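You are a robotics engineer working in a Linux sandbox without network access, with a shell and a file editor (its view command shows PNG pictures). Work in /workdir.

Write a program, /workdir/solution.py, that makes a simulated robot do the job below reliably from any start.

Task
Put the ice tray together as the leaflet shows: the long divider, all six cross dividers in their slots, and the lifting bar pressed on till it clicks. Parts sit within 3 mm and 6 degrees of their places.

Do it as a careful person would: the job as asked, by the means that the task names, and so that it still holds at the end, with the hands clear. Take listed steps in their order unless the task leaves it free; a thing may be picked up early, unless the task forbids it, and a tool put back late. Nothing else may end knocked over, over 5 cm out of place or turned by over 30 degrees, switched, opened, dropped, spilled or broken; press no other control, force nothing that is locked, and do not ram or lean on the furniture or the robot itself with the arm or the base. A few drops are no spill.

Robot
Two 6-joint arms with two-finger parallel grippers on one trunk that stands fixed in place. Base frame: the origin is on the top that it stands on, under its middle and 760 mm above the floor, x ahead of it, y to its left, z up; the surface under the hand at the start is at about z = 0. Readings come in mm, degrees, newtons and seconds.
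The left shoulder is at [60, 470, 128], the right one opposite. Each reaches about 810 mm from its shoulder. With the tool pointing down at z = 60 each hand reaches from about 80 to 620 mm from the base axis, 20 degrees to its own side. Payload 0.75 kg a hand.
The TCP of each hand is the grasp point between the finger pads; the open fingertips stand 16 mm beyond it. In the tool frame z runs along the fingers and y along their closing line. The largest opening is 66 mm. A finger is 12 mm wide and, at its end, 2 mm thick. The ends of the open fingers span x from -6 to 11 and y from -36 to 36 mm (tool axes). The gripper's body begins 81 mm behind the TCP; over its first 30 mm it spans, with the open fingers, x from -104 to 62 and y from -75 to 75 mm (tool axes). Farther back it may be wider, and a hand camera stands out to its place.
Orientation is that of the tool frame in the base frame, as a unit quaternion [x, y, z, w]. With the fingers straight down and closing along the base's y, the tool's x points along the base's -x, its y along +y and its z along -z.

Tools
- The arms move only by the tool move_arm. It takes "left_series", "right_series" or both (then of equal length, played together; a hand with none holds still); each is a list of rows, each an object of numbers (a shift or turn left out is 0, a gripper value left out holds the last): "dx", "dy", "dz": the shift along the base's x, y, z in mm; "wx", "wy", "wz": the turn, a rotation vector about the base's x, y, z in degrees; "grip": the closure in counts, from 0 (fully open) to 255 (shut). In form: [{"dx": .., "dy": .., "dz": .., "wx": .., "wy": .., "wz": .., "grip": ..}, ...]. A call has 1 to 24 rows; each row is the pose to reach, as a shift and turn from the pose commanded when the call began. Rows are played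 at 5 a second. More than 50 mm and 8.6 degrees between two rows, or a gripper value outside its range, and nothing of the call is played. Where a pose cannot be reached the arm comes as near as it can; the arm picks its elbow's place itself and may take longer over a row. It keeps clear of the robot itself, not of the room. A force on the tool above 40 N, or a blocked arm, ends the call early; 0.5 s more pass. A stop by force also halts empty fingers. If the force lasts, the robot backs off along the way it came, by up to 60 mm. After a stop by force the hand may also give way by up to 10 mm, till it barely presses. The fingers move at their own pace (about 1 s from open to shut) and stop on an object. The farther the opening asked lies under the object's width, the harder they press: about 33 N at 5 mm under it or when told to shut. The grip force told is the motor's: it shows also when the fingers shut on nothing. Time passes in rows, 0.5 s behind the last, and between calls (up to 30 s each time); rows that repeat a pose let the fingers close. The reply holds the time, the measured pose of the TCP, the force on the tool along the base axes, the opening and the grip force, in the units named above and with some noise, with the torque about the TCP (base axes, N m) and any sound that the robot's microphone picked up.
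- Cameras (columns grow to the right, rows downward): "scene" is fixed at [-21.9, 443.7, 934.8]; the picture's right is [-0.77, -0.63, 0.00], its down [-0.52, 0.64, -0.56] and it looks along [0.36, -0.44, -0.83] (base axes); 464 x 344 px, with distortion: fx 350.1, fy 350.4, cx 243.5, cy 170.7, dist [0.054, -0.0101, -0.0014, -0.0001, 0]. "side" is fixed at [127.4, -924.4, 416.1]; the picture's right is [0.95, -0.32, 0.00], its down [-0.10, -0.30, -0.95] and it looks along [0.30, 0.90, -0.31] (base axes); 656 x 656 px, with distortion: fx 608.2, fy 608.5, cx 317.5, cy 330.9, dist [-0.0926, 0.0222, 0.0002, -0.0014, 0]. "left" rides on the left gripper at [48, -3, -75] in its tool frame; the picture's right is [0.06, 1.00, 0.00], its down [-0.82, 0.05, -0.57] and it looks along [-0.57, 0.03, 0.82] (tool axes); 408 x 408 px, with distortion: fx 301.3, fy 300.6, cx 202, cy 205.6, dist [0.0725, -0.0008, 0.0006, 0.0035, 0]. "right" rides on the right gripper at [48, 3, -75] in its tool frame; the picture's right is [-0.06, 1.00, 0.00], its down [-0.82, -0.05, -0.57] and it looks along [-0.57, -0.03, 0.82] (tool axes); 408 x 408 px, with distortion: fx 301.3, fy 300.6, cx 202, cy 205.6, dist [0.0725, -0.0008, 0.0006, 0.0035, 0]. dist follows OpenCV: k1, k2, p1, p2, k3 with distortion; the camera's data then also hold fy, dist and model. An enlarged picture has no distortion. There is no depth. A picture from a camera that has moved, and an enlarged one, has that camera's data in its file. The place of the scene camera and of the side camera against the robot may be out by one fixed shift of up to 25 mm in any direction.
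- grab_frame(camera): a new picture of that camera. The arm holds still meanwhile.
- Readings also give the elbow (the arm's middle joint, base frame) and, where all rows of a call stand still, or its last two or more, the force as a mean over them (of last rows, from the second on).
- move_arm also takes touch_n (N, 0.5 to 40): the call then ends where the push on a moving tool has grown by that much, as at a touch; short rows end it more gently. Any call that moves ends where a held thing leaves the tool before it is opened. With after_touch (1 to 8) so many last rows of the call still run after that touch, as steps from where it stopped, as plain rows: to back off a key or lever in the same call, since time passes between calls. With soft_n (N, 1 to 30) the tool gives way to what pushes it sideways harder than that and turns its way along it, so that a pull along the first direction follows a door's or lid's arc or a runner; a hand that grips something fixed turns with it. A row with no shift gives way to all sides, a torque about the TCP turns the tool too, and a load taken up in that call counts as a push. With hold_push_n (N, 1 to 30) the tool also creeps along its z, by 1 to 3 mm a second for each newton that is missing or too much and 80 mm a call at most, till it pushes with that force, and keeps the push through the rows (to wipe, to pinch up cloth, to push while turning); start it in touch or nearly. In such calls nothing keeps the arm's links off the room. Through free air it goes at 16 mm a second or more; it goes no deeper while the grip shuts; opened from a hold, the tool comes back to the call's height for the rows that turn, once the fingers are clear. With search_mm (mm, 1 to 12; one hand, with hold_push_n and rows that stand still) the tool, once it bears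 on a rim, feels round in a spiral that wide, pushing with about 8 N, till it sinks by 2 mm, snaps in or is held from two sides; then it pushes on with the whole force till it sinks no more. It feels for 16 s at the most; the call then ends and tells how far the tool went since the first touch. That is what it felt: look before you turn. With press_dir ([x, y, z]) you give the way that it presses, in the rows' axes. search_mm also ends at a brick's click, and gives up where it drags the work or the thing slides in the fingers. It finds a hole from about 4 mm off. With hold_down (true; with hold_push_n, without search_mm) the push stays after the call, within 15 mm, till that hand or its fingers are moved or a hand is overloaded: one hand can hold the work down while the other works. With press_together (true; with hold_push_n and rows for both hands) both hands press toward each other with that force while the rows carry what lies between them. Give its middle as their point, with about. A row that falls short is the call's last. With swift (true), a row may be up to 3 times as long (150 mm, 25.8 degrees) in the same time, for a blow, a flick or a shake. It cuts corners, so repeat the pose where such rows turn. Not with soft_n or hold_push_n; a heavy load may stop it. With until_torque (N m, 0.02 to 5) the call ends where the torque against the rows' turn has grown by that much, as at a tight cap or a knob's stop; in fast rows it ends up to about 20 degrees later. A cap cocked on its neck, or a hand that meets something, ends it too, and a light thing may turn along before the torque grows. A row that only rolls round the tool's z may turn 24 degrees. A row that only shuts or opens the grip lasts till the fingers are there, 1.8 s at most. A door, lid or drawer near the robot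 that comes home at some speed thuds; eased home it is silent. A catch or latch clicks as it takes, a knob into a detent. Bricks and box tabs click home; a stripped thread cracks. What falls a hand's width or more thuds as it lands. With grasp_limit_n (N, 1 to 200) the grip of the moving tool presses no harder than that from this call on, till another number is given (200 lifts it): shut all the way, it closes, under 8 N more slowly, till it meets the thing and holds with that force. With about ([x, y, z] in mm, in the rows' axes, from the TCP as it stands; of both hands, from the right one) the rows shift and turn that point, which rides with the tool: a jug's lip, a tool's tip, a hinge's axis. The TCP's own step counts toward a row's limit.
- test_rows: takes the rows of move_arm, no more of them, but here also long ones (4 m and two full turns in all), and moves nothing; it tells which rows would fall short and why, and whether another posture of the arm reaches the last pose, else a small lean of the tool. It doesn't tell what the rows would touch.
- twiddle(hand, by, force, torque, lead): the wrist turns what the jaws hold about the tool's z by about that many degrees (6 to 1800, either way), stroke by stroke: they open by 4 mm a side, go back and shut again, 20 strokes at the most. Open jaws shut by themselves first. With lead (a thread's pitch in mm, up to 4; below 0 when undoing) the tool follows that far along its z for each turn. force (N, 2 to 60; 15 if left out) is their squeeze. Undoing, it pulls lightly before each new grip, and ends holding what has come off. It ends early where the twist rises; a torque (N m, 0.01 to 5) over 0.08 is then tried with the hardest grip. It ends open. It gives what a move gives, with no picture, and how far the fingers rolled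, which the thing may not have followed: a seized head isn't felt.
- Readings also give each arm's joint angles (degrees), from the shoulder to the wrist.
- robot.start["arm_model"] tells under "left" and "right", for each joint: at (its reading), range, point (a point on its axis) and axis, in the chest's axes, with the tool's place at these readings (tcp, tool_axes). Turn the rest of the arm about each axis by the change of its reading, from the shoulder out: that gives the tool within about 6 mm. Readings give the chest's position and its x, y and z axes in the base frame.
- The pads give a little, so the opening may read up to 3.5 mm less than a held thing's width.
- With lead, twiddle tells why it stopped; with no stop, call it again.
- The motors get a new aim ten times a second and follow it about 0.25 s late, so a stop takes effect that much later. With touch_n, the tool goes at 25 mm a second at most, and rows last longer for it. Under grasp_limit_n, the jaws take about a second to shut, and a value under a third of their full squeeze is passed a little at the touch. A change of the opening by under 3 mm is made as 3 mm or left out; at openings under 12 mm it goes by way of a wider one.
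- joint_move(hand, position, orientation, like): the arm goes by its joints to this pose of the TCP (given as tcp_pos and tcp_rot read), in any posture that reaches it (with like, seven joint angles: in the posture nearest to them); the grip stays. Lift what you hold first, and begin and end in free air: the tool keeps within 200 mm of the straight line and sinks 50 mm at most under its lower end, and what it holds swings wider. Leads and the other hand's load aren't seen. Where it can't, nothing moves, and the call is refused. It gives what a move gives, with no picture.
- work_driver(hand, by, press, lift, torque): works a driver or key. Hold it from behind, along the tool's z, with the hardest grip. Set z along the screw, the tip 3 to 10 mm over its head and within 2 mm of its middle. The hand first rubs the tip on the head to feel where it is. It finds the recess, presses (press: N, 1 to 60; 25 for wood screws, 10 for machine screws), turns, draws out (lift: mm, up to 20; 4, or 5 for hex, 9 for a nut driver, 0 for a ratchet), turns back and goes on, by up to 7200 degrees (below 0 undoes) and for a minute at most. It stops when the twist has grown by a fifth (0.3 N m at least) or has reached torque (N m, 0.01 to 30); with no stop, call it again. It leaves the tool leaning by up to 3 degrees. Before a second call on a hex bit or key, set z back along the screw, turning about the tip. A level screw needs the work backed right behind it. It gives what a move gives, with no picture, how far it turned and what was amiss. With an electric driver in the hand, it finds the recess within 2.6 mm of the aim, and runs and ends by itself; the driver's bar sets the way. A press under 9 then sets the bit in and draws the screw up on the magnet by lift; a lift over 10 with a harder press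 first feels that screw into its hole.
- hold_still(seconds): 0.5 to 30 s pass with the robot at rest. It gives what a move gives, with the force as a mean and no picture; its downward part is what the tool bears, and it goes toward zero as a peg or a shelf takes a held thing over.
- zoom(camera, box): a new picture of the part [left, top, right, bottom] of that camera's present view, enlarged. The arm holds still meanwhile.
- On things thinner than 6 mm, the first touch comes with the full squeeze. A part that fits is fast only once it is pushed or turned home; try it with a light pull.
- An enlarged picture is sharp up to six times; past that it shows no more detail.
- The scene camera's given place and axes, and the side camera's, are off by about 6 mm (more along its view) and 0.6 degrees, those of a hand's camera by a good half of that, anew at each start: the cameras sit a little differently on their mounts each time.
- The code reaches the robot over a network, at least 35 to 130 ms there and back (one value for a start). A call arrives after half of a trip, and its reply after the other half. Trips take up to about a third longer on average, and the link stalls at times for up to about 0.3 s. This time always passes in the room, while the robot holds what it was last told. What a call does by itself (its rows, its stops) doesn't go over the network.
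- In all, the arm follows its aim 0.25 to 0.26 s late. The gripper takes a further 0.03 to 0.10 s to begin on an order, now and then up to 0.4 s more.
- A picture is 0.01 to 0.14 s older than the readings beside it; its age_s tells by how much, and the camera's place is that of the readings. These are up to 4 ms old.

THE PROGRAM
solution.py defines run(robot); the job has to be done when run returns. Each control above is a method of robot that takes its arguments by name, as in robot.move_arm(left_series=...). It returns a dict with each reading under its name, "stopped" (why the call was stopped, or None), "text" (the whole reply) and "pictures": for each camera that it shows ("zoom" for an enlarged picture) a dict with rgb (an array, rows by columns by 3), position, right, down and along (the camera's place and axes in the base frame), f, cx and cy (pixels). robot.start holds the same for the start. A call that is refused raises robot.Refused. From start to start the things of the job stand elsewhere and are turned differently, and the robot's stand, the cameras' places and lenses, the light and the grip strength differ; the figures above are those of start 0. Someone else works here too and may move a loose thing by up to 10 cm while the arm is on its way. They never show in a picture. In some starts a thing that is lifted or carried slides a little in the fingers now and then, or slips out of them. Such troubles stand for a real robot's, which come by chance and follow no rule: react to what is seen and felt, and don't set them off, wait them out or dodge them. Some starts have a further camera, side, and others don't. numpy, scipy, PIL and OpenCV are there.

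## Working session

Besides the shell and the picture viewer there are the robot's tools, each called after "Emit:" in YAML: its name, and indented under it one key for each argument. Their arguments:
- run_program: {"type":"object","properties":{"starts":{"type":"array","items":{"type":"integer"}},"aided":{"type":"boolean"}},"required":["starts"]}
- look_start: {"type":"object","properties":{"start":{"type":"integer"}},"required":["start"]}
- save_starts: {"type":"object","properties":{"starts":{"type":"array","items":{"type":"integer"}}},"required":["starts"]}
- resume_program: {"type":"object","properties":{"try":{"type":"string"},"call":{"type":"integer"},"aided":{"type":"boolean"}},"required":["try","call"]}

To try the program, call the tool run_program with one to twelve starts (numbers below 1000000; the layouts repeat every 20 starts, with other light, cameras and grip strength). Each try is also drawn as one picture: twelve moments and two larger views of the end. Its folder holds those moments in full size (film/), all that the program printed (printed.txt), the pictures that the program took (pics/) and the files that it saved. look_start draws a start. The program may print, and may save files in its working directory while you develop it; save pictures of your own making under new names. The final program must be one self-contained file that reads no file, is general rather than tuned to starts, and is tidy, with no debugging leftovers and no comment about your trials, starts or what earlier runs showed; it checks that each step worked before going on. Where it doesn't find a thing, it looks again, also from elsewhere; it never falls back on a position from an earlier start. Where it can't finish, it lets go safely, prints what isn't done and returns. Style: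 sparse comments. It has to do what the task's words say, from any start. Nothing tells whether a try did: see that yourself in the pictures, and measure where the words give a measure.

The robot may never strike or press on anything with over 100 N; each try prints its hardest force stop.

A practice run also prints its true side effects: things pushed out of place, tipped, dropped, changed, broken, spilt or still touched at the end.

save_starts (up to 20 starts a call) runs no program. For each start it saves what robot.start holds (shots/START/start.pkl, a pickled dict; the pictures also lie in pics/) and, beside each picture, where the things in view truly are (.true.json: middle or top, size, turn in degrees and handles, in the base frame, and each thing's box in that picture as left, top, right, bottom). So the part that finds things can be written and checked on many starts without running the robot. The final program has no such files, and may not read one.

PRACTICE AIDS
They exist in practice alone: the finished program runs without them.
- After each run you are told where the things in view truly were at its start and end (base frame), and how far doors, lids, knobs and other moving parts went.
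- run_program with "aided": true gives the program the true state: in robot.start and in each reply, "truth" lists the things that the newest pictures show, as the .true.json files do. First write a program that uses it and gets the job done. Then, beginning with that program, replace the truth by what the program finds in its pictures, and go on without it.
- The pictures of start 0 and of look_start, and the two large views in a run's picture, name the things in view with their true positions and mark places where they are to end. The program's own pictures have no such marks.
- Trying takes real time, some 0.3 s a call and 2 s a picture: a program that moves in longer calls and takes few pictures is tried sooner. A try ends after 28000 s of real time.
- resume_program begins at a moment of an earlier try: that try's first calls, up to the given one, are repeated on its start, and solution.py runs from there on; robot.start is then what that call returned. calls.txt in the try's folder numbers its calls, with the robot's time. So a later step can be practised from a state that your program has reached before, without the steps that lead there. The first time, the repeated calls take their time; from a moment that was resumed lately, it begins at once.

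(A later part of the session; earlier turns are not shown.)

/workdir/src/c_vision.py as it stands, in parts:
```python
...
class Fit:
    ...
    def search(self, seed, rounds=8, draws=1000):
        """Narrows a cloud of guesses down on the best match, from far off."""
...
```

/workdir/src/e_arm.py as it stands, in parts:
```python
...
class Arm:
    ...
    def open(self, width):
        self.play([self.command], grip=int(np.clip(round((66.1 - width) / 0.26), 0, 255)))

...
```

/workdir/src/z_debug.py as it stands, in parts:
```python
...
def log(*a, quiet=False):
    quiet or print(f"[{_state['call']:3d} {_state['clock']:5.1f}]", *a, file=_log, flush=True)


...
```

View /tmp/m.png

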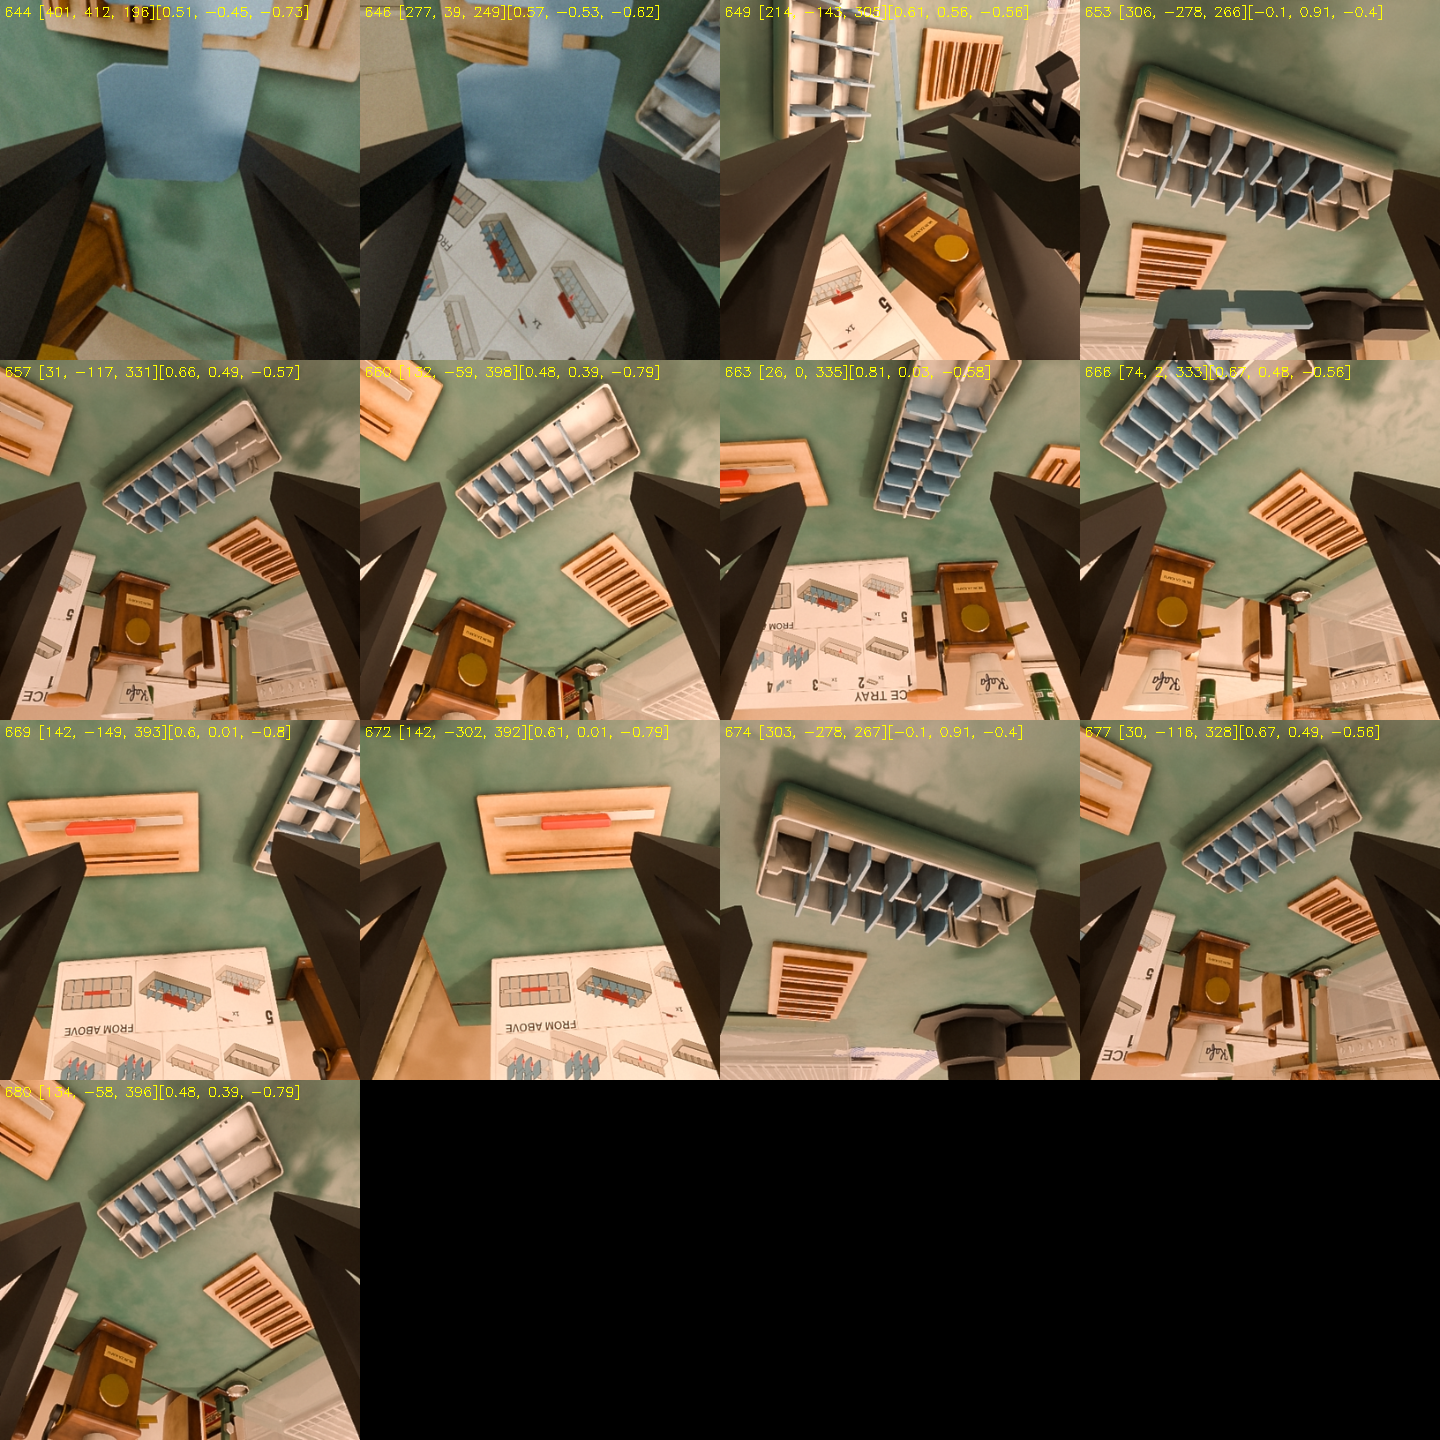

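```bash
cd /workdir && cat src/c_vision.py
```

```text
# ---------------------------------------------------------------- pictures

class Node:
    """A frame that rides on its parent and may carry a shape."""
    depth_error = 0.0  # how much more than usual one picture may misjudge its distance

    def __init__(self, T=np.eye(4), parent=None, shape=None, name=""):
        self.T, self.parent, self.shape, self.name = np.array(T), parent, shape, name

    def world(self):
        return self.T if self.parent is None else self.parent.world() @ self.T

    def rides_on(self, node):
        return self is node or (self.parent is not None and self.parent.rides_on(node))

    def attach(self, parent):
        T = self.world()
        self.parent, self.T = parent, T if parent is None else inv(parent.world()) @ T

    def motion(self, frame):
        """How a nudge moves this node, as a twist of the given frame."""
        return adjoint(inv(frame) @ self.world())

    def nudge(self, step):
        self.T = self.T @ twist(step)


def ramp(x, a, b):
    return np.clip((x - a) / (b - a), 0, 1)


def sample(image, uv):
    """Bilinear look-up at an array of pixel positions with shape (n, m, 2)."""
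    uv = uv.astype(np.float32)
    return cv2.remap(image, uv[..., 0], uv[..., 1], cv2.INTER_LINEAR, borderMode=cv2.BORDER_REPLICATE)


def camera_pose(picture):
    u, _, vt = np.linalg.svd(np.array([picture[k] for k in ("right", "down", "along")], float).T)
    return pose(picture["position"], u @ vt)


class View:
    """An undistorted picture with its colour classes and edge maps."""
    BINS = 12

    def __init__(self, picture, camera):
        self.camera, self.rgb = camera, np.asarray(picture["rgb"])
        self.f, self.centre = picture["f"], np.array([picture["cx"], picture["cy"]]) - 0.5
        self.size = np.array(self.rgb.shape[1::-1])
        image = self.rgb.astype(np.float32)
        self.log = np.log(cv2.GaussianBlur(image, (0, 0), 0.7) + 15)
        r, g, b = cv2.split(np.log(cv2.GaussianBlur(image, (0, 0), 1.0) + 8))
        warm, cool = r - g, b - g
        blue = ramp(cool, -0.08, -0.01) * ramp(cool - warm, -0.04, 0.06)
        hue = (np.exp(warm) - 1) / np.maximum(np.exp(warm) - np.exp(cool), 1e-3)
        shaded_red = ramp(warm, 0.66, 0.78) * ramp(hue, 0.54, 0.6)
        red = np.maximum(ramp(warm, 0.25, 0.4) * ramp(hue, 0.64, 0.76), shaded_red)
        wood = ramp(warm, 0.05, 0.14) * ramp(-cool, 0.1, 0.2) * (1 - red)
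        lit = ramp(np.maximum(np.maximum(r, g), b), 3.7, 4.1)
        green = ramp(-warm, 0.0, 0.08) * (1 - blue)
        pale = (1 - green) * (1 - blue) * (1 - red) * (1 - 0.8 * ramp(warm - cool, 0.5, 0.7)) * lit
        self.colours = [pale, blue, red, wood, np.ones_like(lit)]
        self.near = [cv2.dilate(c, np.ones((5, 5), np.uint8)) for c in self.colours]
        self.near[RED] *= cv2.dilate(1 - red, np.ones((5, 5), np.uint8))
        self.clear, self._distances = np.ones(lit.shape, np.uint8), {}

    def eye(self):
        return self.camera.world()[:3, 3]

    def project(self, points):
        P = apply(inv(self.camera.world()), points)
        return P[..., :2] / np.maximum(P[..., 2:], 1.0) * self.f + self.centre, P[..., 2]

    def shows(self, uv, depth, margin=3):
        ij = np.clip(uv + 0.5, 0, self.size - 1).astype(int)
        inside = np.all((uv >= margin) & (uv < self.size - 1 - margin), axis=-1) & (depth > 15)
        return inside & (self.clear[ij[..., 1], ij[..., 0]] > 0)

    def blank(self, points):
        """Leaves out what lies within the outline of these points."""
        uv, depth = self.project(points)
        if depth.min() > 5:
            cv2.fillConvexPoly(self.clear, cv2.convexHull(uv.round().astype(np.int32)), 0)
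            self._distances = {}

    def blank_edges(self, sight):
        """Leaves out the edges that a known body accounts for."""
        for uv in sight.pixels()[0][sight.borne_out() > 0.5] if len(sight.P) else ():
            cv2.circle(self.clear, tuple(uv.round().astype(int)), 2, 0, -1)
        self._distances = {}

    def distances(self, colour):
        """Per direction, the distance to the nearest edge that borders on this colour."""
        if colour not in self._distances:
            smooth = cv2.GaussianBlur(self.log, (0, 0), 0.7)
            gx, gy = cv2.Sobel(smooth, -1, 1, 0) / 8, cv2.Sobel(smooth, -1, 0, 1) / 8
            xx, xy, yy = (gx * gx).sum(2), (gx * gy).sum(2), (gy * gy).sum(2)
            angle, size = 0.5 * np.arctan2(2 * xy, xx - yy), np.sqrt(xx + yy)
            grid = np.dstack(np.meshgrid(np.arange(self.size[0]), np.arange(self.size[1])))
            step = np.dstack([np.cos(angle), np.sin(angle)])
            ridge = (size >= sample(size, grid + step)) & (size >= sample(size, grid - step))
            ridge &= (size > max(0.03, 3 * np.median(size))) & (self.near[colour] > 0.4) & (self.clear > 0)
            maps = []
            for k in range(self.BINS):
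                own = ridge & (np.abs(wrap(angle - k * np.pi / self.BINS, np.pi)) < 0.27)
                maps.append(np.minimum(cv2.distanceTransform((~own).astype(np.uint8), cv2.DIST_L2, 3), 99))
            self._distances[colour] = np.array(maps)
        return self._distances[colour]

    def rectangles(self, image, patch, area, masks, count=3):
        """The likeliest level patches (length, width, height) of a map within area, as poses on the table."""
        pitch, (x0, x1, y0, y1), (*size, height) = 4.0, area, patch
        xs, ys = (np.arange(a - 160, b + 160, pitch) for a, b in ((x0, x1), (y0, y1)))
        points = np.dstack(np.meshgrid(xs, ys, [height], indexing="ij"))
        uv, depth = self.project(points)
        seen = self.shows(uv, depth)
        seen[seen] = ~hidden(self.eye(), 1.3 * points[seen] - 0.3 * self.eye(), masks)
        plan = (sample(image, uv) * 2 - 1) * seen
        reach = int(np.hypot(*size) / 2 / pitch) + 5
        grid = np.dstack(np.mgrid[-reach:reach + 1, -reach:reach + 1]) * pitch
        yaws, scores = np.arange(0, 180, 5), []
        for yaw in yaws:
            out = (np.abs(grid @ rot(Z * yaw)[:2, :2]) - np.array(size) / 2).max(2)
            inside, ring = out < 0, (out > 2) & (out < 16)
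            kernel = inside / inside.sum() - 0.8 * ring / ring.sum()
            scores.append(cv2.filter2D(plan.astype(np.float32), -1, kernel, borderType=cv2.BORDER_CONSTANT))
        scores = np.array(scores) * ((xs >= x0) & (xs <= x1))[:, None] * ((ys >= y0) & (ys <= y1))
        found = []
        for _ in range(count):
            k, i, j = np.unravel_index(scores.argmax(), scores.shape)
            if scores[k, i, j] < 0.3:
                break
            found.append(flat(xs[i], ys[j], yaws[k]))
            near = np.hypot(*np.meshgrid(xs - xs[i], ys - ys[j], indexing="ij")) < 25
            scores[(np.abs(wrap(yaws - yaws[k], 180)) < 25)[:, None, None] & near] = 0
        return found


def clearance(points, bodies):
    """About how far these points keep from the solids of the bodies."""
    gaps = [np.inf]
    for body in bodies:
        planes = body.shape.solids
        gaps.append((planes[..., :3] @ apply(inv(body.world()), points).T + planes[..., 3:]).max(1).min())
    return min(gaps)


def hidden(eye, points, bodies):
    """Which points lie behind a solid of these bodies."""
    result = np.zeros(len(points), bool)
    for body in bodies if len(points) else ():
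        back, planes = inv(body.world()), body.shape.solids
        c, P = apply(back, eye).astype(np.float32), apply(back, points).astype(np.float32)
        start = planes[..., :3] @ c + planes[..., 3] + 0.08
        rate = ((P - c) @ planes[..., :3].reshape(-1, 3).T).reshape(len(P), -1, 6)
        t = -start / np.where(np.abs(rate) < 1e-6, np.float32(1e-6), rate)
        enter = np.maximum(np.where(rate < 0, t, 0).max(2), 0)
        leave = np.minimum(np.where(rate >= 0, t, 1).min(2), 1)
        result |= (enter < leave).any(1)
    return result


class Sight:
    """The edge and face points of one body that one view should show."""

    def __init__(self, view, body, scene, count=300):
        self.view, self.body = view, body
        shape, T, eye = body.shape, body.world(), view.eye()
        edges = shape.edges[shape.owner]
        tangent = unit(edges[:, 3:6] - edges[:, :3])
        side = unit(np.cross(tangent, shape.points - apply(inv(T), eye))) * np.sign(edges[:, 6:7])
        P = shape.points + side * np.abs(edges[:, 6:7])
        uv, depth = view.project(apply(T, P))
        step = norm(view.project(apply(T, P + 0.1 * tangent))[0] - uv, axis=1) * 10
        keep = np.flatnonzero(view.shows(uv, depth) & ((side * edges[:, 7:10]).sum(1) >= edges[:, 10])
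                              & (step * shape.span > 0.7) & (step * depth > 0.25 * view.f))
        keep = keep[::max(1, len(keep) // (3 * count))]
        keep = keep[~hidden(eye, apply(T, P[keep]), scene)]
        if len(keep) > count:
            keep = keep[np.linspace(0, len(keep) - 1, count).astype(int)]
        self.P, self.tangent, self.colour = P[keep], tangent[keep], edges[keep, 11].astype(int)
        self.extent = np.clip(shape.span[keep], 1.5, 4.5).sum()
        facing = (unit(apply(inv(T), eye) - shape.skin[:, :3]) * shape.skin[:, 4:]).sum(1) > 0.25
        skin = shape.skin[facing & view.shows(*view.project(apply(T, shape.skin[:, :3])))]
        self.skin = skin[~hidden(eye, apply(T, skin[:, :3]), scene)]

    def pixels(self):
        T = self.body.world()
        uv = self.view.project(apply(T, self.P))[0]
        d = unit(self.view.project(apply(T, self.P + 0.1 * self.tangent))[0] - uv)
        return uv, np.c_[-d[:, 1], d[:, 0]]

    def jacobian(self, node, P):
        """Pixel shift of body points per mm and degree of the node's own axes."""
        C, T, W = self.view.camera.world(), node.world(), apply(self.body.world(), P)
        Q = apply(inv(C), W)
        D = np.zeros((len(W), 2, 3))
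        D[:, 0, 0] = D[:, 1, 1] = 1
        D[:, :, 2] = -Q[:, :2] / Q[:, 2:]
        D = D * (self.view.f / Q[:, 2])[:, None, None] @ C[:3, :3].T
        return np.dstack([D @ T[:3, :3], RAD * np.cross((W - T[:3, 3])[:, None], D) @ T[:3, :3]])

    def peaks(self, reach):
        """Offsets and weights of the picture's edges along each point's normal."""
        uv, normal = self.pixels()
        offsets = np.arange(-reach - 1, reach + 1.1, 0.5)
        line = uv[:, None] + offsets[None, :, None] * normal[:, None]
        side = np.c_[normal[:, 1], -normal[:, 0]][:, None] * 1.2
        profile = sum(sample(self.view.log, line + k * side) for k in (-1, 0, 1)) / 3
        size = norm(profile[:, 2:] - profile[:, :-2], axis=2)
        a, b, c = size[:, :-2], size[:, 1:-1], size[:, 2:]
        at = offsets[2:-2] + 0.25 * (a - c) / np.minimum(a - 2 * b + c, -1e-9)
        weight = np.where((b >= a) & (b > c) & (b > 0.02), b * b / (b * b + 0.06 ** 2), 0)
        line = line[:, 2:-2]
        for colour in np.unique(self.colour):
            own = self.colour == colour
            least = 0.05 if colour == RED else 0.25
            weight[own] *= least + (1 - least) * sample(self.view.near[colour], line[own])
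        return np.clip(at, -reach - 1, reach + 1), weight * self.view.shows(line, np.array(99), 1)

    def borne_out(self):
        """For each expected edge point, how well the picture has an edge there."""
        at, weight = self.peaks(2)
        return (ramp(weight, 0.1, 0.4) * ramp(-np.abs(at), -1.6, -0.7)).max(1)

    def filled(self):
        """For each expected face point, how well the picture has its colour there."""
        uv = self.view.project(apply(self.body.world(), self.skin[:, :3]))[0]
        return sample(self.view.colours[int(self.skin[0, 3])], uv[None])[0] if len(uv) else np.zeros(0)


class Fit:
    """Moves a node till the edges of the bodies on it lie on those of the pictures."""

    def __init__(self, views, node, bodies, scene, spread):
        self.views, self.node, self.bodies, self.scene = views, node, bodies, scene
        self.prior, self.spread, self.firmness = node.T.copy(), spread, np.linalg.inv(spread)
        self.information, self.pull = np.zeros((6, 6)), np.zeros(6)

    def sights(self, count):
        found = [Sight(view, body, self.scene, count) for view in self.views for body in self.bodies]
        return [s for s in found if len(s.P) >= 4]

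    def offset(self):
        return untwist(inv(self.prior) @ self.node.T)

    def search(self, seed, rounds=8, draws=1000):
        """Narrows a cloud of guesses down on the best match, from far off."""
        random, spread = np.random.default_rng(seed), self.spread
        for turn in range(rounds):
            if turn % 3 == 0:
                sights = self.sights(max(50, 240 // len(self.bodies)))
            if not sights:
                break
            steps = random.standard_normal((draws, 6)) @ np.linalg.cholesky(spread).T
            steps[0] = 0
            score, total, widest = np.zeros(draws), 0, 0
            for s in sights:
                uv, normal = s.pixels()
                moves = self.moves(s, s.P, steps)
                width = np.clip(0.4 * np.median((moves[:100] * normal).sum(2).std(0)), 1.2, 12)
                ij = np.clip(uv + moves + 0.5, 0, s.view.size - 1).astype(int)
                bins = np.round(np.arctan2(normal[:, 1], normal[:, 0]) / np.pi * View.BINS).astype(int) % View.BINS
                for colour in np.unique(s.colour):
                    own = s.colour == colour
                    d = s.view.distances(colour)[bins[own], ij[:, own, 1], ij[:, own, 0]]
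                    score += (1 / (1 + (d / width) ** 2)).sum(1)
                if len(s.skin) > 3:
                    P = s.skin[::1 + len(s.skin) // 60, :3]
                    at = s.view.project(apply(s.body.world(), P))[0] + self.moves(s, P, steps)
                    score += sample(s.view.colours[int(s.skin[0, 3])], at).mean(1) * 0.5 * len(uv)
                total, widest = total + len(uv), max(widest, width)
            away = self.offset() + steps
            score = score / total - 0.004 * (away @ self.firmness * away).sum(1)
            best = steps[np.argsort(-score)[:draws // 25]]
            weights = np.linspace(1, 0.1, len(best)) ** 2
            spread = 1.3 * np.cov(best.T, aweights=weights) + 0.08 * spread
            self.node.nudge(np.average(best, 0, weights))
            if widest < 1.3 and turn:
                break

    def moves(self, sight, P, steps):
        return (steps @ sight.jacobian(self.node, P).reshape(-1, 6).T).reshape(len(steps), -1, 2)

    def refine(self, widths=(3, 2, 2, 1.3, 1, 0.8, 0.7, 0.7)):
        """Pulls the edges home; returns how well the pictures bear the bodies out, from 0 to 1."""
        for turn, width in enumerate(widths):
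            if turn % 4 == 0:
                sights = self.sights(max(120, 400 // len(self.bodies)))
            H, g = np.zeros((6, 6)), np.zeros(6)
            # neighbouring points share their errors, so many count for less than their number
            share = min(0.5, 70 / max(1, sum(len(s.P) for s in sights)))
            for s in sights:
                at, weight = s.peaks(int(2.5 * width + 1))
                weight = weight * np.exp(-0.5 * (at / width) ** 2)
                total = weight.sum(1)
                residual = (weight * at).sum(1) / np.maximum(total, 1e-9)
                w = total / (total + 0.25) * share / (0.5 * width) ** 2
                J = (s.jacobian(self.node, s.P) * s.pixels()[1][:, :, None]).sum(1)
                H, g = H + J.T @ (J * w[:, None]), g + J.T @ (w * residual)
            step = np.linalg.solve(H + self.firmness, g - self.firmness @ self.offset())
            self.node.nudge(step)
            self.information, self.pull = H, g - H @ step
        if not sights:
            return 0.0
        edges = np.concatenate([s.borne_out() for s in sights]).mean()
        faces = np.concatenate([s.filled() for s in sights])
        filled = ramp(faces.mean(), 0.2, 0.7) if len(faces) > 8 else 1
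        if len(self.bodies) > 1:  # faces in each other's shade lose their colour
            filled = max(filled, ramp(edges, 0.6, 0.72))
        return edges * (1 + filled) / 2 * ramp(sum(s.extent for s in sights) / len(self.views), 15, 60)
```

```bash
cd /workdir && ls exp; cat src/z_debug.py | sed -n 1,120p
```

```text
base.py
e_play.py
ends.py
pinch.py
room.py
wedge.py


# ---------------------------------------------------------------- DEBUG
import time, pickle, traceback
np.set_printoptions(precision=1, suppress=True, linewidth=200)
_log = open("log.txt", "w")
_state = {"n": 0, "call": 0, "clock": 0, "truth": {}, "job": None}


def log(*a, quiet=False):
    quiet or print(f"[{_state['call']:3d} {_state['clock']:5.1f}]", *a, file=_log, flush=True)


def draw(view, bodies, scene):
    im = (255 * (view.rgb[..., ::-1] / 255.) ** 0.7).astype(np.uint8)
    k = 2
    im = cv2.resize(im, None, fx=k, fy=k, interpolation=cv2.INTER_CUBIC)
    for b in bodies:
        s = Sight(view, b, scene, 700)
        if len(s.P) < 1:
            continue
        uv, _ = s.pixels()
        for p, o in zip(uv, s.borne_out() > 0.5):
            cv2.circle(im, tuple(((p + .5) * k - .5).round().astype(int)), 1, (0, 255, 0) if o else (255, 0, 255), -1)
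    return im


_match = Belief.match
_dump = []
_vinit = View.__init__


def vinit(self, *a):
    _vinit(self, *a)
    self.call = _state["zoom"] = _state.get("zoom", -1) + 1


View.__init__ = vinit
for _n in ("tray", "long", "cross", "bar", "rack", "board", "finger", "palm"):
    def _wrap(f, n):
        def g(*a):
            shape = f(*a)
            shape.kind = (n, a)
            return shape
        return g
    globals()[_n + "_shape"] = _wrap(globals()[_n + "_shape"], _n)


def match(self, views, node, bodies, *a, **o):
    t = time.process_time()
    view = views[0]
    q, T, fit = _match(self, views, node, bodies, *a, **o)
    _state["n"] += 1
    scene = self.scene + [b for b in bodies if b not in self.scene]
    _dump.append(dict(n=_state["n"], call=view.call, camera=view.camera.world(), views=[(v.call, v.camera.world()) for v in views], node=node.world(), name=node.name, o={k: v for k, v in o.items() if k != "scene"}, q=q,
                      found=node.world() @ inv(node.T) @ T, spread=self.spread(node, view.camera),
                      scene=[(b.shape.kind, b.world(), b.rides_on(node), b in bodies) for b in scene]))
    sig = np.sqrt(np.diag(self.spread(node, view.camera)))
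    job = _state["job"]
    cam = "L" if view.camera is job.left.camera else "R" if view.camera is job.right.camera else "F"
    log(f"m{_state['n']:03d} {cam} {node.name or 'jaws':8.8s} {'W' if 'slack' in o else ''}q={q:.2f} d={untwist(inv(node.T) @ T)} s={sig} t={time.process_time() - t:.1f}")
    if PICS:
        old, node.T = node.T, T
        im = np.hstack([draw(v, bodies, self.scene + [b for b in bodies if b not in self.scene]) for v in views])
        node.T = old
        cv2.putText(im, f"m{_state['n']:03d} {cam} {node.name} {q:.2f}", (5, 25), 0, 0.8, (0, 255, 255), 2)
        cv2.imwrite(f"m{_state['n']:03d}.jpg", im, [cv2.IMWRITE_JPEG_QUALITY, 88])
    return q, T, fit


Belief.match = match


class Spy:
    def __init__(self, robot):
        self._r, self.start, self.Refused = robot, robot.start, robot.Refused

    def __getattr__(self, name):
        f = getattr(self._r, name)

        def call(**k):
            drop = _state.pop("drop", None) if name == "move_arm" else None
            if drop is not None:
                (key, rows), = k.items()
                rows = rows[:max(1, int(round(drop * len(rows))))]
                rows = rows[:16] + [dict(rows[:16][-1], grip=g) for g in (255, 255, 190, 190, 190, 255, 255, 255)]
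                if _state["wide"]:
                    rows = [dict(r, grip=140) if r.get("grip") == 190 else r for r in rows]
                r = dict(f(**{key: rows}), stopped="injected drop left the tool")
                log("INJECT drop at", np.array(r[key[:-7] + "_tcp_pos"]))
            else:
                r = f(**k)
            _state["call"] += 1
            _state["clock"] = r.get("clock", _state["clock"])
            for side in ("left", "right"):
                if name != "zoom" and norm(r[side + "_contact_force"]) > 17:
                    log("FORCE", side, np.array(r[side + "_contact_force"]), np.array(r[side + "_tcp_pos"]))
            if r.get("stopped"):
                log("STOPPED", name, r["stopped"])
            for line in r.get("text", "").split("\n"):
                if any(w in line.lower() for w in ("sound", "click", "thud", "heard")):
                    log("SOUND", line[:200])
            return r
        return call


_init = Job.__init__


def init(self, robot):
    _state["job"] = self
    _init(self, robot)


Job.__init__ = init


def traced(cls, name):
    f = getattr(cls, name)
```

```bash
cd /workdir && sed -n 120,245p src/z_debug.py; cat exp/base.py; ls runs | awk -F_ '{print $1}' | uniq -c | tr '\n' ' '; ls runs/053_start206; du -sh runs
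```

```text
    def g(self, *a, **k):
        log(">", name, *[getattr(x, "name", None) or getattr(x, "side", "") for x in a])
        return f(self, *a, **k)
    setattr(cls, name, g)


for _n in TRACE:
    if hasattr(Job, _n):
        traced(Job, _n)
_insert, _pick = Job.insert, Job.pick


def insert(self, part):
    if _state["plan"].get(part.name, [None])[0] == "drop":
        self.watch_from(self.holder(part).partner)
        _state["drop"], _state["wide"] = _state["plan"].pop(part.name)[1], part is self.bar
    if _state["plan"].get(part.name, [None])[0] == "tray":
        shove(self.tray, _state["plan"].pop(part.name)[1])
    return _insert(self, part)


def shove(thing, move):
    log("INJECT shove", thing.name, move)
    thing.T = thing.T @ flat(*move) if INJECT == "alias" else pose((move[0], move[1], 0)) @ thing.T @ flat(0, 0, move[2])


def pick(self, part):
    if _state["plan"].get(part.name, [None])[0] == "source":
        shove(part.parent or part, _state["plan"].pop(part.name)[1])
    return _pick(self, part)


Job.insert, Job.pick = insert, pick
_lift, _draw = Job.lift, Job.draw_out


def lift(self, part):
    _state["lifting"] = True
    try:
        return _lift(self, part)
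    finally:
        _state["lifting"] = False


def draw_out(self, part):
    _draw(self, part)
    if _state.get("lifting") and _state["plan"].get(part.name, [None])[0] == "lift":
        _state["drop"], _state["wide"] = _state["plan"].pop(part.name)[1], part is self.bar


Job.lift, Job.draw_out = lift, draw_out
if INJECT == "wedge":
    def lift(self, part):
        _lift(self, part)
        _state["lifts"] = _state.get("lifts", 0) + (part in self.crosses and len(part.tried) == 1 and not part.grasp.by_edges)
        if part in self.crosses and _state["plan"].get(_state["lifts"]):
            offset, tilt = _state["plan"].pop(_state["lifts"])
            arm, home = self.holder(part), self.rack.world() @ part.home[1]
            home = home @ (TURNED if home[:3, 0] @ part.world()[:3, 0] < 0 else np.eye(4))
            far = np.sign(home[1, 1])
            T = home @ pose((0, far * offset, 2 if 10 < abs(offset) < 28 else 13), rot(X * -far * tilt))
            log("INJECT wedge", part.name, offset, tilt)
            arm.go(raised(T @ inv(part.T), 50))
            arm.settle(raised(T @ inv(part.T), 14))
            arm.go(T @ inv(part.T), 50, free=False)
            self.lose(part)
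            arm.open(22)
            arm.retreat(back(arm.tool.T, 110))
            raise Trouble("wedged on purpose")
    Job.lift = lift
if INJECT == "top":
    _press = Job.press
    Job.press = lambda self, arm: None if self.held(arm) else _press(self, arm)
if INJECT == "cross":
    def assemble(self):
        self.persist(self.prepare)
        rng = np.random.default_rng(int(self.tray.T[0, 3] * 100))
        n = 0
        while n < 50:
            arm = self.arms[rng.integers(2)]
            point = np.array([rng.uniform(130, 430), arm.inward * rng.uniform(-150, 250), 10])
            far = rng.random() < 0.4
            place = arm.viewpoint(point, 420, rng.uniform(-70, 70), 20, 20) if far else arm.viewpoint(point, 290, rng.uniform(0, 360), 36, 24)
            q = arm.tool.reach(place)
            if np.all(back(place, 40)[:2, 3] < WORK_AREA[:, 1]) and arm.has_room(place) and abs(q[5]) < 135 and q[2] < 140:
                n += 1
                log("visit", arm.side, place[:3, 3], "other at", arm.partner.tool.T[:3, 3])
                self.persist(lambda: arm.go(place))
    Job.assemble = assemble
_run = run


def run(robot):
    rng = np.random.default_rng(int(np.asarray(robot.start["pictures"]["scene"]["rgb"]).sum()))
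    names = ["long divider", f"cross divider {rng.integers(1, 4)}", f"cross divider {rng.integers(4, 7)}", "lifting bar"]
    _state["plan"] = {}
    if INJECT == "drop":
        _state["plan"] = {n: ("drop", rng.uniform(0.1, 1)) for n in names}
    if INJECT == "lift":
        names = [["long divider", "lifting bar"][rng.integers(2)]] + [f"cross divider {k + 1}" for k in rng.permutation(6)[:3]]
        _state["plan"] = {n: ("lift", rng.uniform(0.3, 1)) for n in names}
    if INJECT == "wedge":
        kinds = [(-12, -25), (-14, -25), (-26, 20), (4, 14), (-5, -25), (-19, -25)]
        _state["plan"] = {k: kinds[rng.integers(6)] for k in (2, 4, 5)}
    if INJECT == "shove":
        for n in names:
            a, r = rng.uniform(0, 6.28), rng.uniform(15, 100)
            _state["plan"][n] = (rng.choice(["tray", "source"]), np.array([r * np.cos(a), r * np.sin(a), rng.uniform(-15, 15)]))
    if INJECT == "alias":
        for n in names:
            where = rng.choice(["tray", "source"])
            _state["plan"][n] = (where, np.array([rng.choice([-2, -1, 1, 2]) * 36 + rng.normal(0, 4), rng.uniform(-40, 40), rng.uniform(-8, 8)]))
    log("plan", _state["plan"])
    try:
        _run(Spy(robot))
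    except Exception:
        log(traceback.format_exc())
        print(traceback.format_exc()[-600:])
    job = _state["job"]
    for n in (job.tray, job.rack, job.board):
        log(n.name, n.world()[:3, 3], round(heading(n.world()[:3, 0]), 1))
    for a in (job.left, job.right):
        log(a.side, "offsets", a.tool.offsets)
    log("cpu", time.process_time())
    pickle.dump(_dump, open("dump.pkl", "wb"))
import numpy as np, pickle
from scipy.spatial.transform import Rotation as Rot
np.set_printoptions(precision=2,suppress=True,linewidth=200)
DOWN=np.diag([-1.,1,-1])
def Rz(a): return Rot.from_euler('z',a,degrees=True).as_matrix()
def Rv(v): return Rot.from_rotvec(v,degrees=True).as_matrix()
def rv(R): return Rot.from_matrix(R).as_rotvec(degrees=True)
class A:
    def __init__(s,robot,side):
        s.r=robot; s.side=side; s.upd(robot.start); s.cp=s.p.copy(); s.cR=s.R.copy()
    def upd(s,r):
        s.last=r
        s.p=np.array(r[s.side+'_tcp_pos']); s.R=Rot.from_quat(r[s.side+'_tcp_rot']).as_matrix()
        s.q=np.array(r[s.side+'_joint angles']); s.F=np.array(r[s.side+'_contact_force']); s.M=np.array(r[s.side+'_moment']); s.gap=r[s.side+'_finger_gap']
    def go(s,p=None,R=None,step=40,hold=0,grip=None,**kw):
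        p=s.cp if p is None else np.array(p,float); R=s.cR if R is None else R
        d=p-s.cp; w=rv(R@s.cR.T)
        n=max(1,int(np.ceil(max(np.linalg.norm(d)/step,np.linalg.norm(w)/8))))
        if n+hold>24:
            s.go(s.cp+d/2,Rv(w/2)@s.cR,step); return s.go(p,R,step,hold,grip,**kw)
        rows=[dict(zip(['dx','dy','dz','wx','wy','wz'],map(float,np.r_[d,w]*min(1,(i+1)/n)))) for i in range(n+hold)]
        if grip is not None:
            for x in rows: x['grip']=grip
        r=s.r.move_arm(**{s.side+'_series':rows},**kw); s.upd(r); s.cp=p.copy(); s.cR=R.copy()
        if r['stopped']: print('STOPPED',r['stopped'])
        return r
    def rows(s,rows,**kw):
        r=s.r.move_arm(**{s.side+'_series':[dict(zip(['dx','dy','dz','wx','wy','wz'],map(float,x))) for x in rows]},**kw); s.upd(r)
        x=np.r_[rows[-1],np.zeros(6)][:6]; s.cp=s.cp+x[:3]; s.cR=Rv(x[3:])@s.cR
        return r
    def show(s,t=''):
        print(t,'cmd',s.cp,'err',s.p-s.cp,'rot',rv(s.R@s.cR.T),'F',s.F,'M',s.M,'q',s.q[[0,1,3,4,5,6]],'gap',s.gap)
CAM={'left':np.array([48,-3,-75.]),'right':np.array([48,3,-75.])}
def look(a,target,dist,az,el_from_vert,off=20):
    # camera at dist from target, viewing direction azimuth az, el_from_vert degrees from straight down; target 'off' degrees above the picture's middle
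    t=np.radians(el_from_vert); d=np.array([np.sin(t)*np.cos(np.radians(az)),np.sin(t)*np.sin(np.radians(az)),-np.cos(t)])
    R=Rz(az)@Rv([0,-(el_from_vert+off-35),0])@DOWN
    c=np.array(target)-dist*d
    a.go(c-R@CAM[a.side],R,hold=2)
def proj(p,X):
    d=np.array(X)-p['position']
    return np.array([d@p['right'],d@p['down']])/(d@p['along'])*p['f']+[p['cx'],p['cy']]
def zoom_at(robot,cam,p,X,half):
    u=proj(p,X); H,W=p['rgb'].shape[:2]
    u=np.clip(u,half,[W-half,H-half])
    return robot.zoom(camera=cam,box=[int(u[0]-half),int(u[1]-half),int(u[0]+half),int(u[1]+half)])
      1 002      12 004       1 005       1 006       1 007       2 008       2 009       2 010       2 011       1 012       2 013       2 014       1 015      10 016       2 017      12 018       4 019       2 020      10 021       8 022       4 023       5 024       4 025       4 026       4 027       4 028       4 029       2 030       4 031       2 032       4 033      10 034       6 035       5 036      10 037       2 038      11 039      10 040      10 041       1 042       3 043       8 044      10 045      10 046       1 047      10 048       7 049       3 050       6 051       4 052       2 053 calls.txt
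dump.pkl
film
film.png
log.txt
pics
printed.txt
solution.py
9.9G	runs
```

```bash
cd /workdir && cat > /tmp/qs.py <<'E'
import glob,re,numpy as np,collections
rows=[]
for f in sorted(glob.glob('/workdir/runs/0[3-5]*/log.txt')):
    q=collections.defaultdict(list)
    for l in open(f):
        m=re.search(r'm\d+ ([LR]) (tray|cross di|rack|board)\s+q=([\d.]+)',l)
        if m: q[m[1],m[2]].append(float(m[3]))
    for c in 'LR':
        if len(q[c,'tray'])>8: rows.append((np.median(q[c,'tray']),np.median(q[c,'cross di'] or [np.nan]),f.split('/')[-2],c))
rows.sort()
print(len(rows))
for r in rows[:30]: print('%.2f %.2f %s %s'%r)
print(np.percentile([r[0] for r in rows],[5,25,50,75,95]))
print('by cross');
for r in sorted([r for r in rows if r[1]==r[1]],key=lambda r:r[1])[:15]: print('%.2f %.2f %s %s'%r)
E
python3 /tmp/qs.py
```

```text
176
0.17 0.40 053_start206 R
0.73 0.83 034_start88 L
0.74 0.80 037_start106 R
0.75 0.76 035_start95 L
0.75 0.78 039_start115 R
0.75 0.80 034_start84 R
0.76 0.80 049_start219 R
0.77 0.67 035_start95 R
0.77 0.90 032_start77 L
0.78 0.82 044_start137 L
0.78 0.83 042_start137 L
0.78 0.84 044_start142 L
0.78 0.87 039_start116 L
0.78 0.88 030_start69 L
0.78 0.89 037_start108 L
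0.78 0.91 053_start206 L
0.78 0.93 034_start87 L
0.79 0.79 039_start107 R
0.79 0.83 049_start179 R
0.79 0.85 034_start84 L
0.79 0.88 031_start69 L
0.79 0.92 052_start206 L
0.80 0.82 036_start95 R
0.80 0.82 049_start187 R
0.80 0.83 047_start179 R
0.80 0.84 035_start96 L
0.80 0.84 037_start107 R
0.80 0.85 036_start95 L
0.80 0.89 044_start159 L
0.81 0.91 039_start112 L
[0.7775 0.82   0.86   0.88   0.91  ]
by cross
0.81 0.38 052_start206 R
0.17 0.40 053_start206 R
0.77 0.67 035_start95 R
0.75 0.76 035_start95 L
0.75 0.78 039_start115 R
0.79 0.79 039_start107 R
0.74 0.80 037_start106 R
0.75 0.80 034_start84 R
0.76 0.80 049_start219 R
0.78 0.82 044_start137 L
0.80 0.82 036_start95 R
0.80 0.82 049_start187 R
0.87 0.82 051_start215 R
0.73 0.83 034_start88 L
0.78 0.83 042_start137 L
```

```bash
cd /workdir && ls -lt t*.py dev.py | head -8; cat dev.py | head -60; cat t27.py | head -50; cat src/b_shape.py
```

```text
-rw-r--r-- 1 agent agent 1315 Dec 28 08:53 t27.py
-rw-r--r-- 1 agent agent  466 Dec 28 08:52 t26.py
-rw-r--r-- 1 agent agent  927 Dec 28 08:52 t25.py
-rw-r--r-- 1 agent agent 2300 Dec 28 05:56 dev.py
-rw-r--r-- 1 agent agent 2127 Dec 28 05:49 t24.py
-rw-r--r-- 1 agent agent 1473 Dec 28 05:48 t23.py
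-rw-r--r-- 1 agent agent 1944 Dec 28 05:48 t22.py
-rw-r--r-- 1 agent agent 1642 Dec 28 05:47 t21.py
import json,glob,time,pickle
def log(*a,**k): pass
for _f in sorted(glob.glob('/workdir/src/[a-y]_*.py')): exec(compile(open(_f).read(),_f,'exec'))
np.set_printoptions(precision=1,suppress=True,linewidth=200)
class Fake:
    Refused=KeyError
    def __init__(s,n): s.start=pickle.load(open(f'/workdir/shots/{n}/start.pkl','rb'))
def things(n):
    out={}
    for f in glob.glob(f'/workdir/shots/{n}/pics/*.true.json'):
        for t in json.load(open(f))['things']:
            out.setdefault(t['name'],{})[tuple(t['centre'])]=t
    return {k:list(v.values()) for k,v in out.items()}
def loadpic(f):
    p=json.load(open(f[:-4]+'.json')); p['rgb']=cv2.imread(f)[...,::-1].copy(); return p
def draw(view,bodies,scene=(),k=2,gamma=0.7):
    im=(255*(view.rgb[...,::-1]/255.)**gamma).astype(np.uint8)
    im=cv2.resize(im,None,fx=k,fy=k,interpolation=cv2.INTER_CUBIC)
    for b in bodies:
        s=Sight(view,b,scene,900)
        if len(s.P)<1: continue
        for p,o in zip(s.pixels()[0],s.borne_out()>.5): cv2.circle(im,tuple(((p+.5)*k-.5).round().astype(int)),1,(0,255,0) if o else (255,0,255),-1)
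    return im
def grid(ims,n,f='/tmp/m.png'):
    h=max(i.shape[0] for i in ims); w=max(i.shape[1] for i in ims)
    W=np.zeros((h*((len(ims)+n-1)//n),w*n,3),np.uint8)
    for i,im in enumerate(ims): W[(i//n)*h:(i//n)*h+im.shape[0],(i%n)*w:(i%n)*w+im.shape[1]]=im
    cv2.imwrite(f,W)
_shapes={}
def shape_of(kind):
    if kind not in _shapes: _shapes[kind]=globals()[kind[0]+'_shape'](*kind[1])
    return _shapes[kind]
def replay(folder,d):
    """-> belief, view, node, bodies"""
    view=View(loadpic(sorted(glob.glob(folder+'/pics/*_zoom.png'),key=lambda f:int(f.split('/')[-1].split('_')[0]))[d['call']]),Node(d['camera']))
    node=Node(d['node'],name=d['name']); b=Belief(); bodies=[]
    for kind,T,rides,own in d['scene']:
        n=Node(inv(d['node'])@T,node,shape_of(kind)) if rides else Node(T,None,shape_of(kind))
        b.scene.append(n)
        if own: bodies.append(n)
    k=b.block(node); b.covariance[k,k]=d['spread']
    return b,view,node,bodies
def zoomview(folder,call,T):
    return View(loadpic(sorted(glob.glob(folder+'/pics/*_zoom.png'),key=lambda f:int(f.split('/')[-1].split('_')[0]))[call]),Node(T))
def dump(folder): return pickle.load(open(folder+'/dump.pkl','rb'))
import json,cv2,numpy as np,sys,importlib.util
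spec=importlib.util.spec_from_file_location('s','/workdir/old/solution_final_b.py'); s=importlib.util.module_from_spec(spec); spec.loader.exec_module(s)
globals().update({k:v for k,v in vars(s).items() if not k.startswith('__')})
np.set_printoptions(precision=2,suppress=True,linewidth=160)
ims=[]
for n in (452,453):
    f=f'/workdir/runs/048_start187/pics/{n}_zoom'
    pic=json.load(open(f+'.json')); pic['rgb']=cv2.imread(f+'.png')[...,::-1].copy()
    b=Belief(); cam=Node(camera_pose(pic)); view=View(pic,cam)
    tray=Node(flat(247,-21,12),shape=tray_shape())
    parts=[Node(flat(0,0,0,FLOOR),tray,long_shape(),'long')]+[Node(flat(x,0,90,FLOOR),tray,cross_shape(),'cross%d'%x) for x in SLOTS]+[Node(flat(0,0,0,32),tray,bar_shape(),'bar')]
    b.scene=[tray]+parts; b.reset(cam,[8,8,8,2,2,2]); b.reset(tray,[.1]*6)
    for _ in range(3): q=b.match([view],tray,b.scene,tries=5); b.accept(*q[1:])
    print(n,'tray',round(q[0],2))
    for p in parts:
        b.reset(p,[0.5,0.5,2,1,1,0.3]); q,T,fit=b.match([view],p,[p],0.87)
        sg=Sight(view,p,b.scene)
        print('  ',p.name,round(q,2),untwist(inv(p.T)@T),'extent',round(sg.extent),'skin',len(sg.skin),'edges',sg.borne_out().mean().round(2),'fill',sg.filled().mean().round(2) if len(sg.skin) else None)
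# ---------------------------------------------------------------- shapes

PALE, BLUE, RED, WOOD, ANY = range(5)


class Shape:
    """Edges to look for, convex solids that hide them, and points on the faces."""

    def __init__(self):
        self.edges, self.solids, self.skin = [], [], []

    def edge(self, a, b, colour, radius=0.0, out=(0, 0, 0), cone=-1.0):
        """A rounded edge shows as an outline only where that faces within cone of out."""
        for side in (1, -1) if radius else (0,):
            self.edges.append(np.r_[a, b, radius * side, out, cone, colour])

    def slab(self, x0, x1, low, high, y0, y1, T):
        """A solid between x0 and x1 under the line high and over the line low."""
        planes = [(-1, 0, 0, x0), (1, 0, 0, -x1), (0, -1, 0, y0), (0, 1, 0, -y1)]
        for (z0, z1), sign in ((low, -1), (high, 1)):
            slope = (z1 - z0) / (x1 - x0)
            planes.append(sign * np.array([-slope, 0, 1, slope * x0 - z0]) / np.hypot(slope, 1))
        self.solids.append(np.array(planes, float) @ inv(T))

    def box(self, low, high, T=np.eye(4)):
        self.slab(low[0], high[0], (low[2],) * 2, (high[2],) * 2, low[1], high[1], T)

    def prism(self, outline, y0, y1, colour, T=np.eye(4), faces=(0, 1), skin=0.0):
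        """An outline in x and z, drawn out along y."""
        P = np.array(outline, float)
        sides = list(zip(P, np.roll(P, -1, 0)))
        for a, b in sides:
            for y in np.array([y0, y1])[list(faces)]:
                self.edge(apply(T, (a[0], y, a[1])), apply(T, (b[0], y, b[1])), colour)
            self.edge(apply(T, (a[0], y0, a[1])), apply(T, (a[0], y1, a[1])), colour)
        cuts = np.unique(P[:, 0].round(4))
        for x0, x1 in zip(cuts, cuts[1:]):
            lines = sorted((tuple(a[1] + (b[1] - a[1]) * (np.array([x0, x1]) - a[0]) / (b[0] - a[0]))
                            for a, b in sides if min(a[0], b[0]) < (x0 + x1) / 2 < max(a[0], b[0])), key=sum)
            for low, high in zip(lines[::2], lines[1::2]):
                self.slab(x0, x1, low, high, y0, y1, T)
        if skin:
            ring = P.astype(np.float32)
            for x in np.arange(P[:, 0].min() + 2, P[:, 0].max(), skin):
                for z in np.arange(P[:, 1].min() + 2, P[:, 1].max(), skin):
                    if cv2.pointPolygonTest(ring, (x, z), True) > 1.4:
                        self.skin += [(x, y0, z, colour, *-Y), (x, y1, z, colour, *Y)]

    def rounded_box(self, low, high, r, colour, T=np.eye(4)):
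        corner = np.array([low, high], float) + [[r], [-r]]
        for axis in range(3):
            j, k = (axis + 1) % 3, (axis + 2) % 3
            for m in (0, 1):
                for n in (0, 1):
                    ends, out = corner.copy(), np.zeros(3)
                    ends[:, j], ends[:, k] = corner[m, j], corner[n, k]
                    out[j], out[k] = 2 * m - 1, 2 * n - 1
                    self.edge(*apply(T, ends), colour, r, T[:3, :3] @ unit(out), 0.7)
        self.box(corner[0] - 0.65 * r, corner[1] + 0.65 * r, T)

    def frustum(self, tip, base, colour):
        """A solid between two rectangles, each given by its corners in order."""
        corners = np.vstack([tip, base])
        planes = []
        for face in [(0, 1, 2), (4, 5, 6)] + [(k, (k + 1) % 4, k + 4) for k in range(4)]:
            a, b, c = corners[list(face)]
            normal = unit(np.cross(b - a, c - a))
            normal *= np.sign(normal @ (a - corners.mean(0)))
            planes.append(np.r_[normal, -normal @ a])
        self.solids.append(planes)
        for k in range(4):
            self.edge(tip[k], tip[(k + 1) % 4], colour)
            self.edge(tip[k], base[k], colour)

    def done(self, spacing=1.5, favour=0.0):
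        """Spreads points along the edges; favour gives short edges more than their share."""
        self.edges, self.solids = np.array(self.edges).reshape(-1, 12), np.array(self.solids, np.float32)
        self.skin = np.array(self.skin).reshape(-1, 7)
        length = norm(self.edges[:, 3:6] - self.edges[:, :3], axis=1)
        share = (20 / np.maximum(length, 10)) ** favour * np.where(self.edges[:, 11] == ANY, 0.4, 1)
        counts = np.maximum((length / spacing * share).round().astype(int), 1)
        self.owner = np.repeat(np.arange(len(counts)), counts)
        along, edges = np.concatenate([[]] + [(np.arange(n) + 0.5) / n for n in counts]), self.edges[self.owner]
        self.points = edges[:, :3] + (edges[:, 3:6] - edges[:, :3]) * along[:, None]
        self.span = (length / counts)[self.owner]
        return self


def mirrored(half):
    return half + [(-x, z) for x, z in half[::-1]]


def rectangle(x0, x1, y0, y1):
    return [(x0, y0), (x1, y0), (x1, y1), (x0, y1)]


# Each thing has its origin under its middle, x along its length and z up.
FLOOR = 4.0
SLOTS = (np.arange(6) - 2.5) * 34
RACK_SLOTS = (np.arange(6) - 2.5) * 38


def tray_shape():
    s = Shape()
    walls = [(121.8, 49.6, 44.15, 48.3, SLOTS), (49.6, 121.8, 115.1, 120.1, [0])] * 2
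    for k, (length, rim, front, wall, slots) in enumerate(walls):
        T = flat(0, 0, 90 * k)
        s.edge(*apply(T, [(5 - length, rim, 34.8), (length - 5, rim, 34.8)]), PALE, 1.2, Z, -0.1)
        s.box((-length, rim - 0.85, 0), (length, rim + 0.85, 35.6), T)
        for x in slots:
            for side in (1, -1):
                inner, outer = x + 1.75 * side, x + 5.1 * side
                rib = [(inner, FLOOR), (outer, FLOOR), (outer, 33.7), (inner, 28.4)]
                s.prism(rib, front, wall, PALE, T, faces=(0,))
                s.edge(*apply(T, [(outer, wall, 33.7), (inner, wall, 28.4)]), PALE)
    s.box((-121.8, -49.6, 0), (121.8, 49.6, FLOOR - 0.3))
    return s.done()


def long_shape():
    half = [(114.5, 0), (119.5, 5), (119.5, 42), (110.7, 42), (108.2, 37.3), (108.2, 34)]
    for x in SLOTS[:2:-1]:
        half += [(x + 3.5, 34), (x + 1.75, 30), (x + 1.75, 17), (x - 1.75, 17), (x - 1.75, 30), (x - 3.5, 34)]
    s = Shape()
    s.prism(mirrored(half), -1.5, 1.5, PALE, skin=6)
    return s.done()


def cross_shape():
    half = [(1.85, 17.2), (1.85, 4.5), (4, 0), (42.6, 0), (47.3, 4.8), (47.3, 44.5), (44.5, 47.7),
            (10.3, 47.7), (7.5, 42.7), (7.5, 26.7)]
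    s = Shape()
    s.prism(mirrored(half), -1.5, 1.5, BLUE, skin=5)
    return s.done()


def bar_shape():
    s = Shape()
    s.prism(mirrored([(1.7, 6), (1.7, 3.5), (3.7, 0), (6, 0), (6, 10.1)]), -108, 108, ANY, flat(0, 0, 90))
    s.box((-108, -6, 6), (108, 6, 10.1))
    s.rounded_box((-43.9, -6, 8), (43.9, 6, 36), 3, RED)
    for x in np.arange(-38, 39, 5):
        s.skin += [(x, 6 * k, z, RED, *Y * k) for k in (1, -1) for z in (15, 20, 26, 32)] + [(x, 0, 36, RED, *Z)]
    return s.done(1.2, 0.55)


def rack_shape():
    s = Shape()
    s.rounded_box((-120, -60, 0), (120, 60, 10), 1.9, WOOD)
    for x in RACK_SLOTS:
        for x0 in (x + 2, x - 7.8):
            s.prism(rectangle(x0, x0 + 5.8, 10, 21.2), -44.6, 44.6, WOOD)
    return s.done(2.5)


def board_shape():
    s = Shape()
    s.rounded_box((-130, -60, 0), (130, 60, 10), 1.9, WOOD)
    for y0 in (31.9, 22.2):
        s.prism(rectangle(-90, 90, 10, 21.2), y0, y0 + 5.9, WOOD)
    s.prism(rectangle(-72, 72, 10, 21.6), -31.4, -28.6, WOOD)
    return s.done(2.5)


def finger_shape(side):
    s = Shape()
    tip = np.c_[rectangle(-1.8, 8.2, 0.33 * side, 1.8 * side), [16] * 4]
    base = np.c_[rectangle(-13.8, 21.35, 1.66 * side, 20 * side), [-40] * 4]
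    s.frustum(tip, base, ANY)
    s.box((-20, min(3 * side, 28 * side), -81), (27, max(3 * side, 28 * side), -42))
    return s.done(0.4)


def palm_shape():
    s = Shape()
    s.box((-60, -75, -140), (62, 75, -88))
    return s.done()
```

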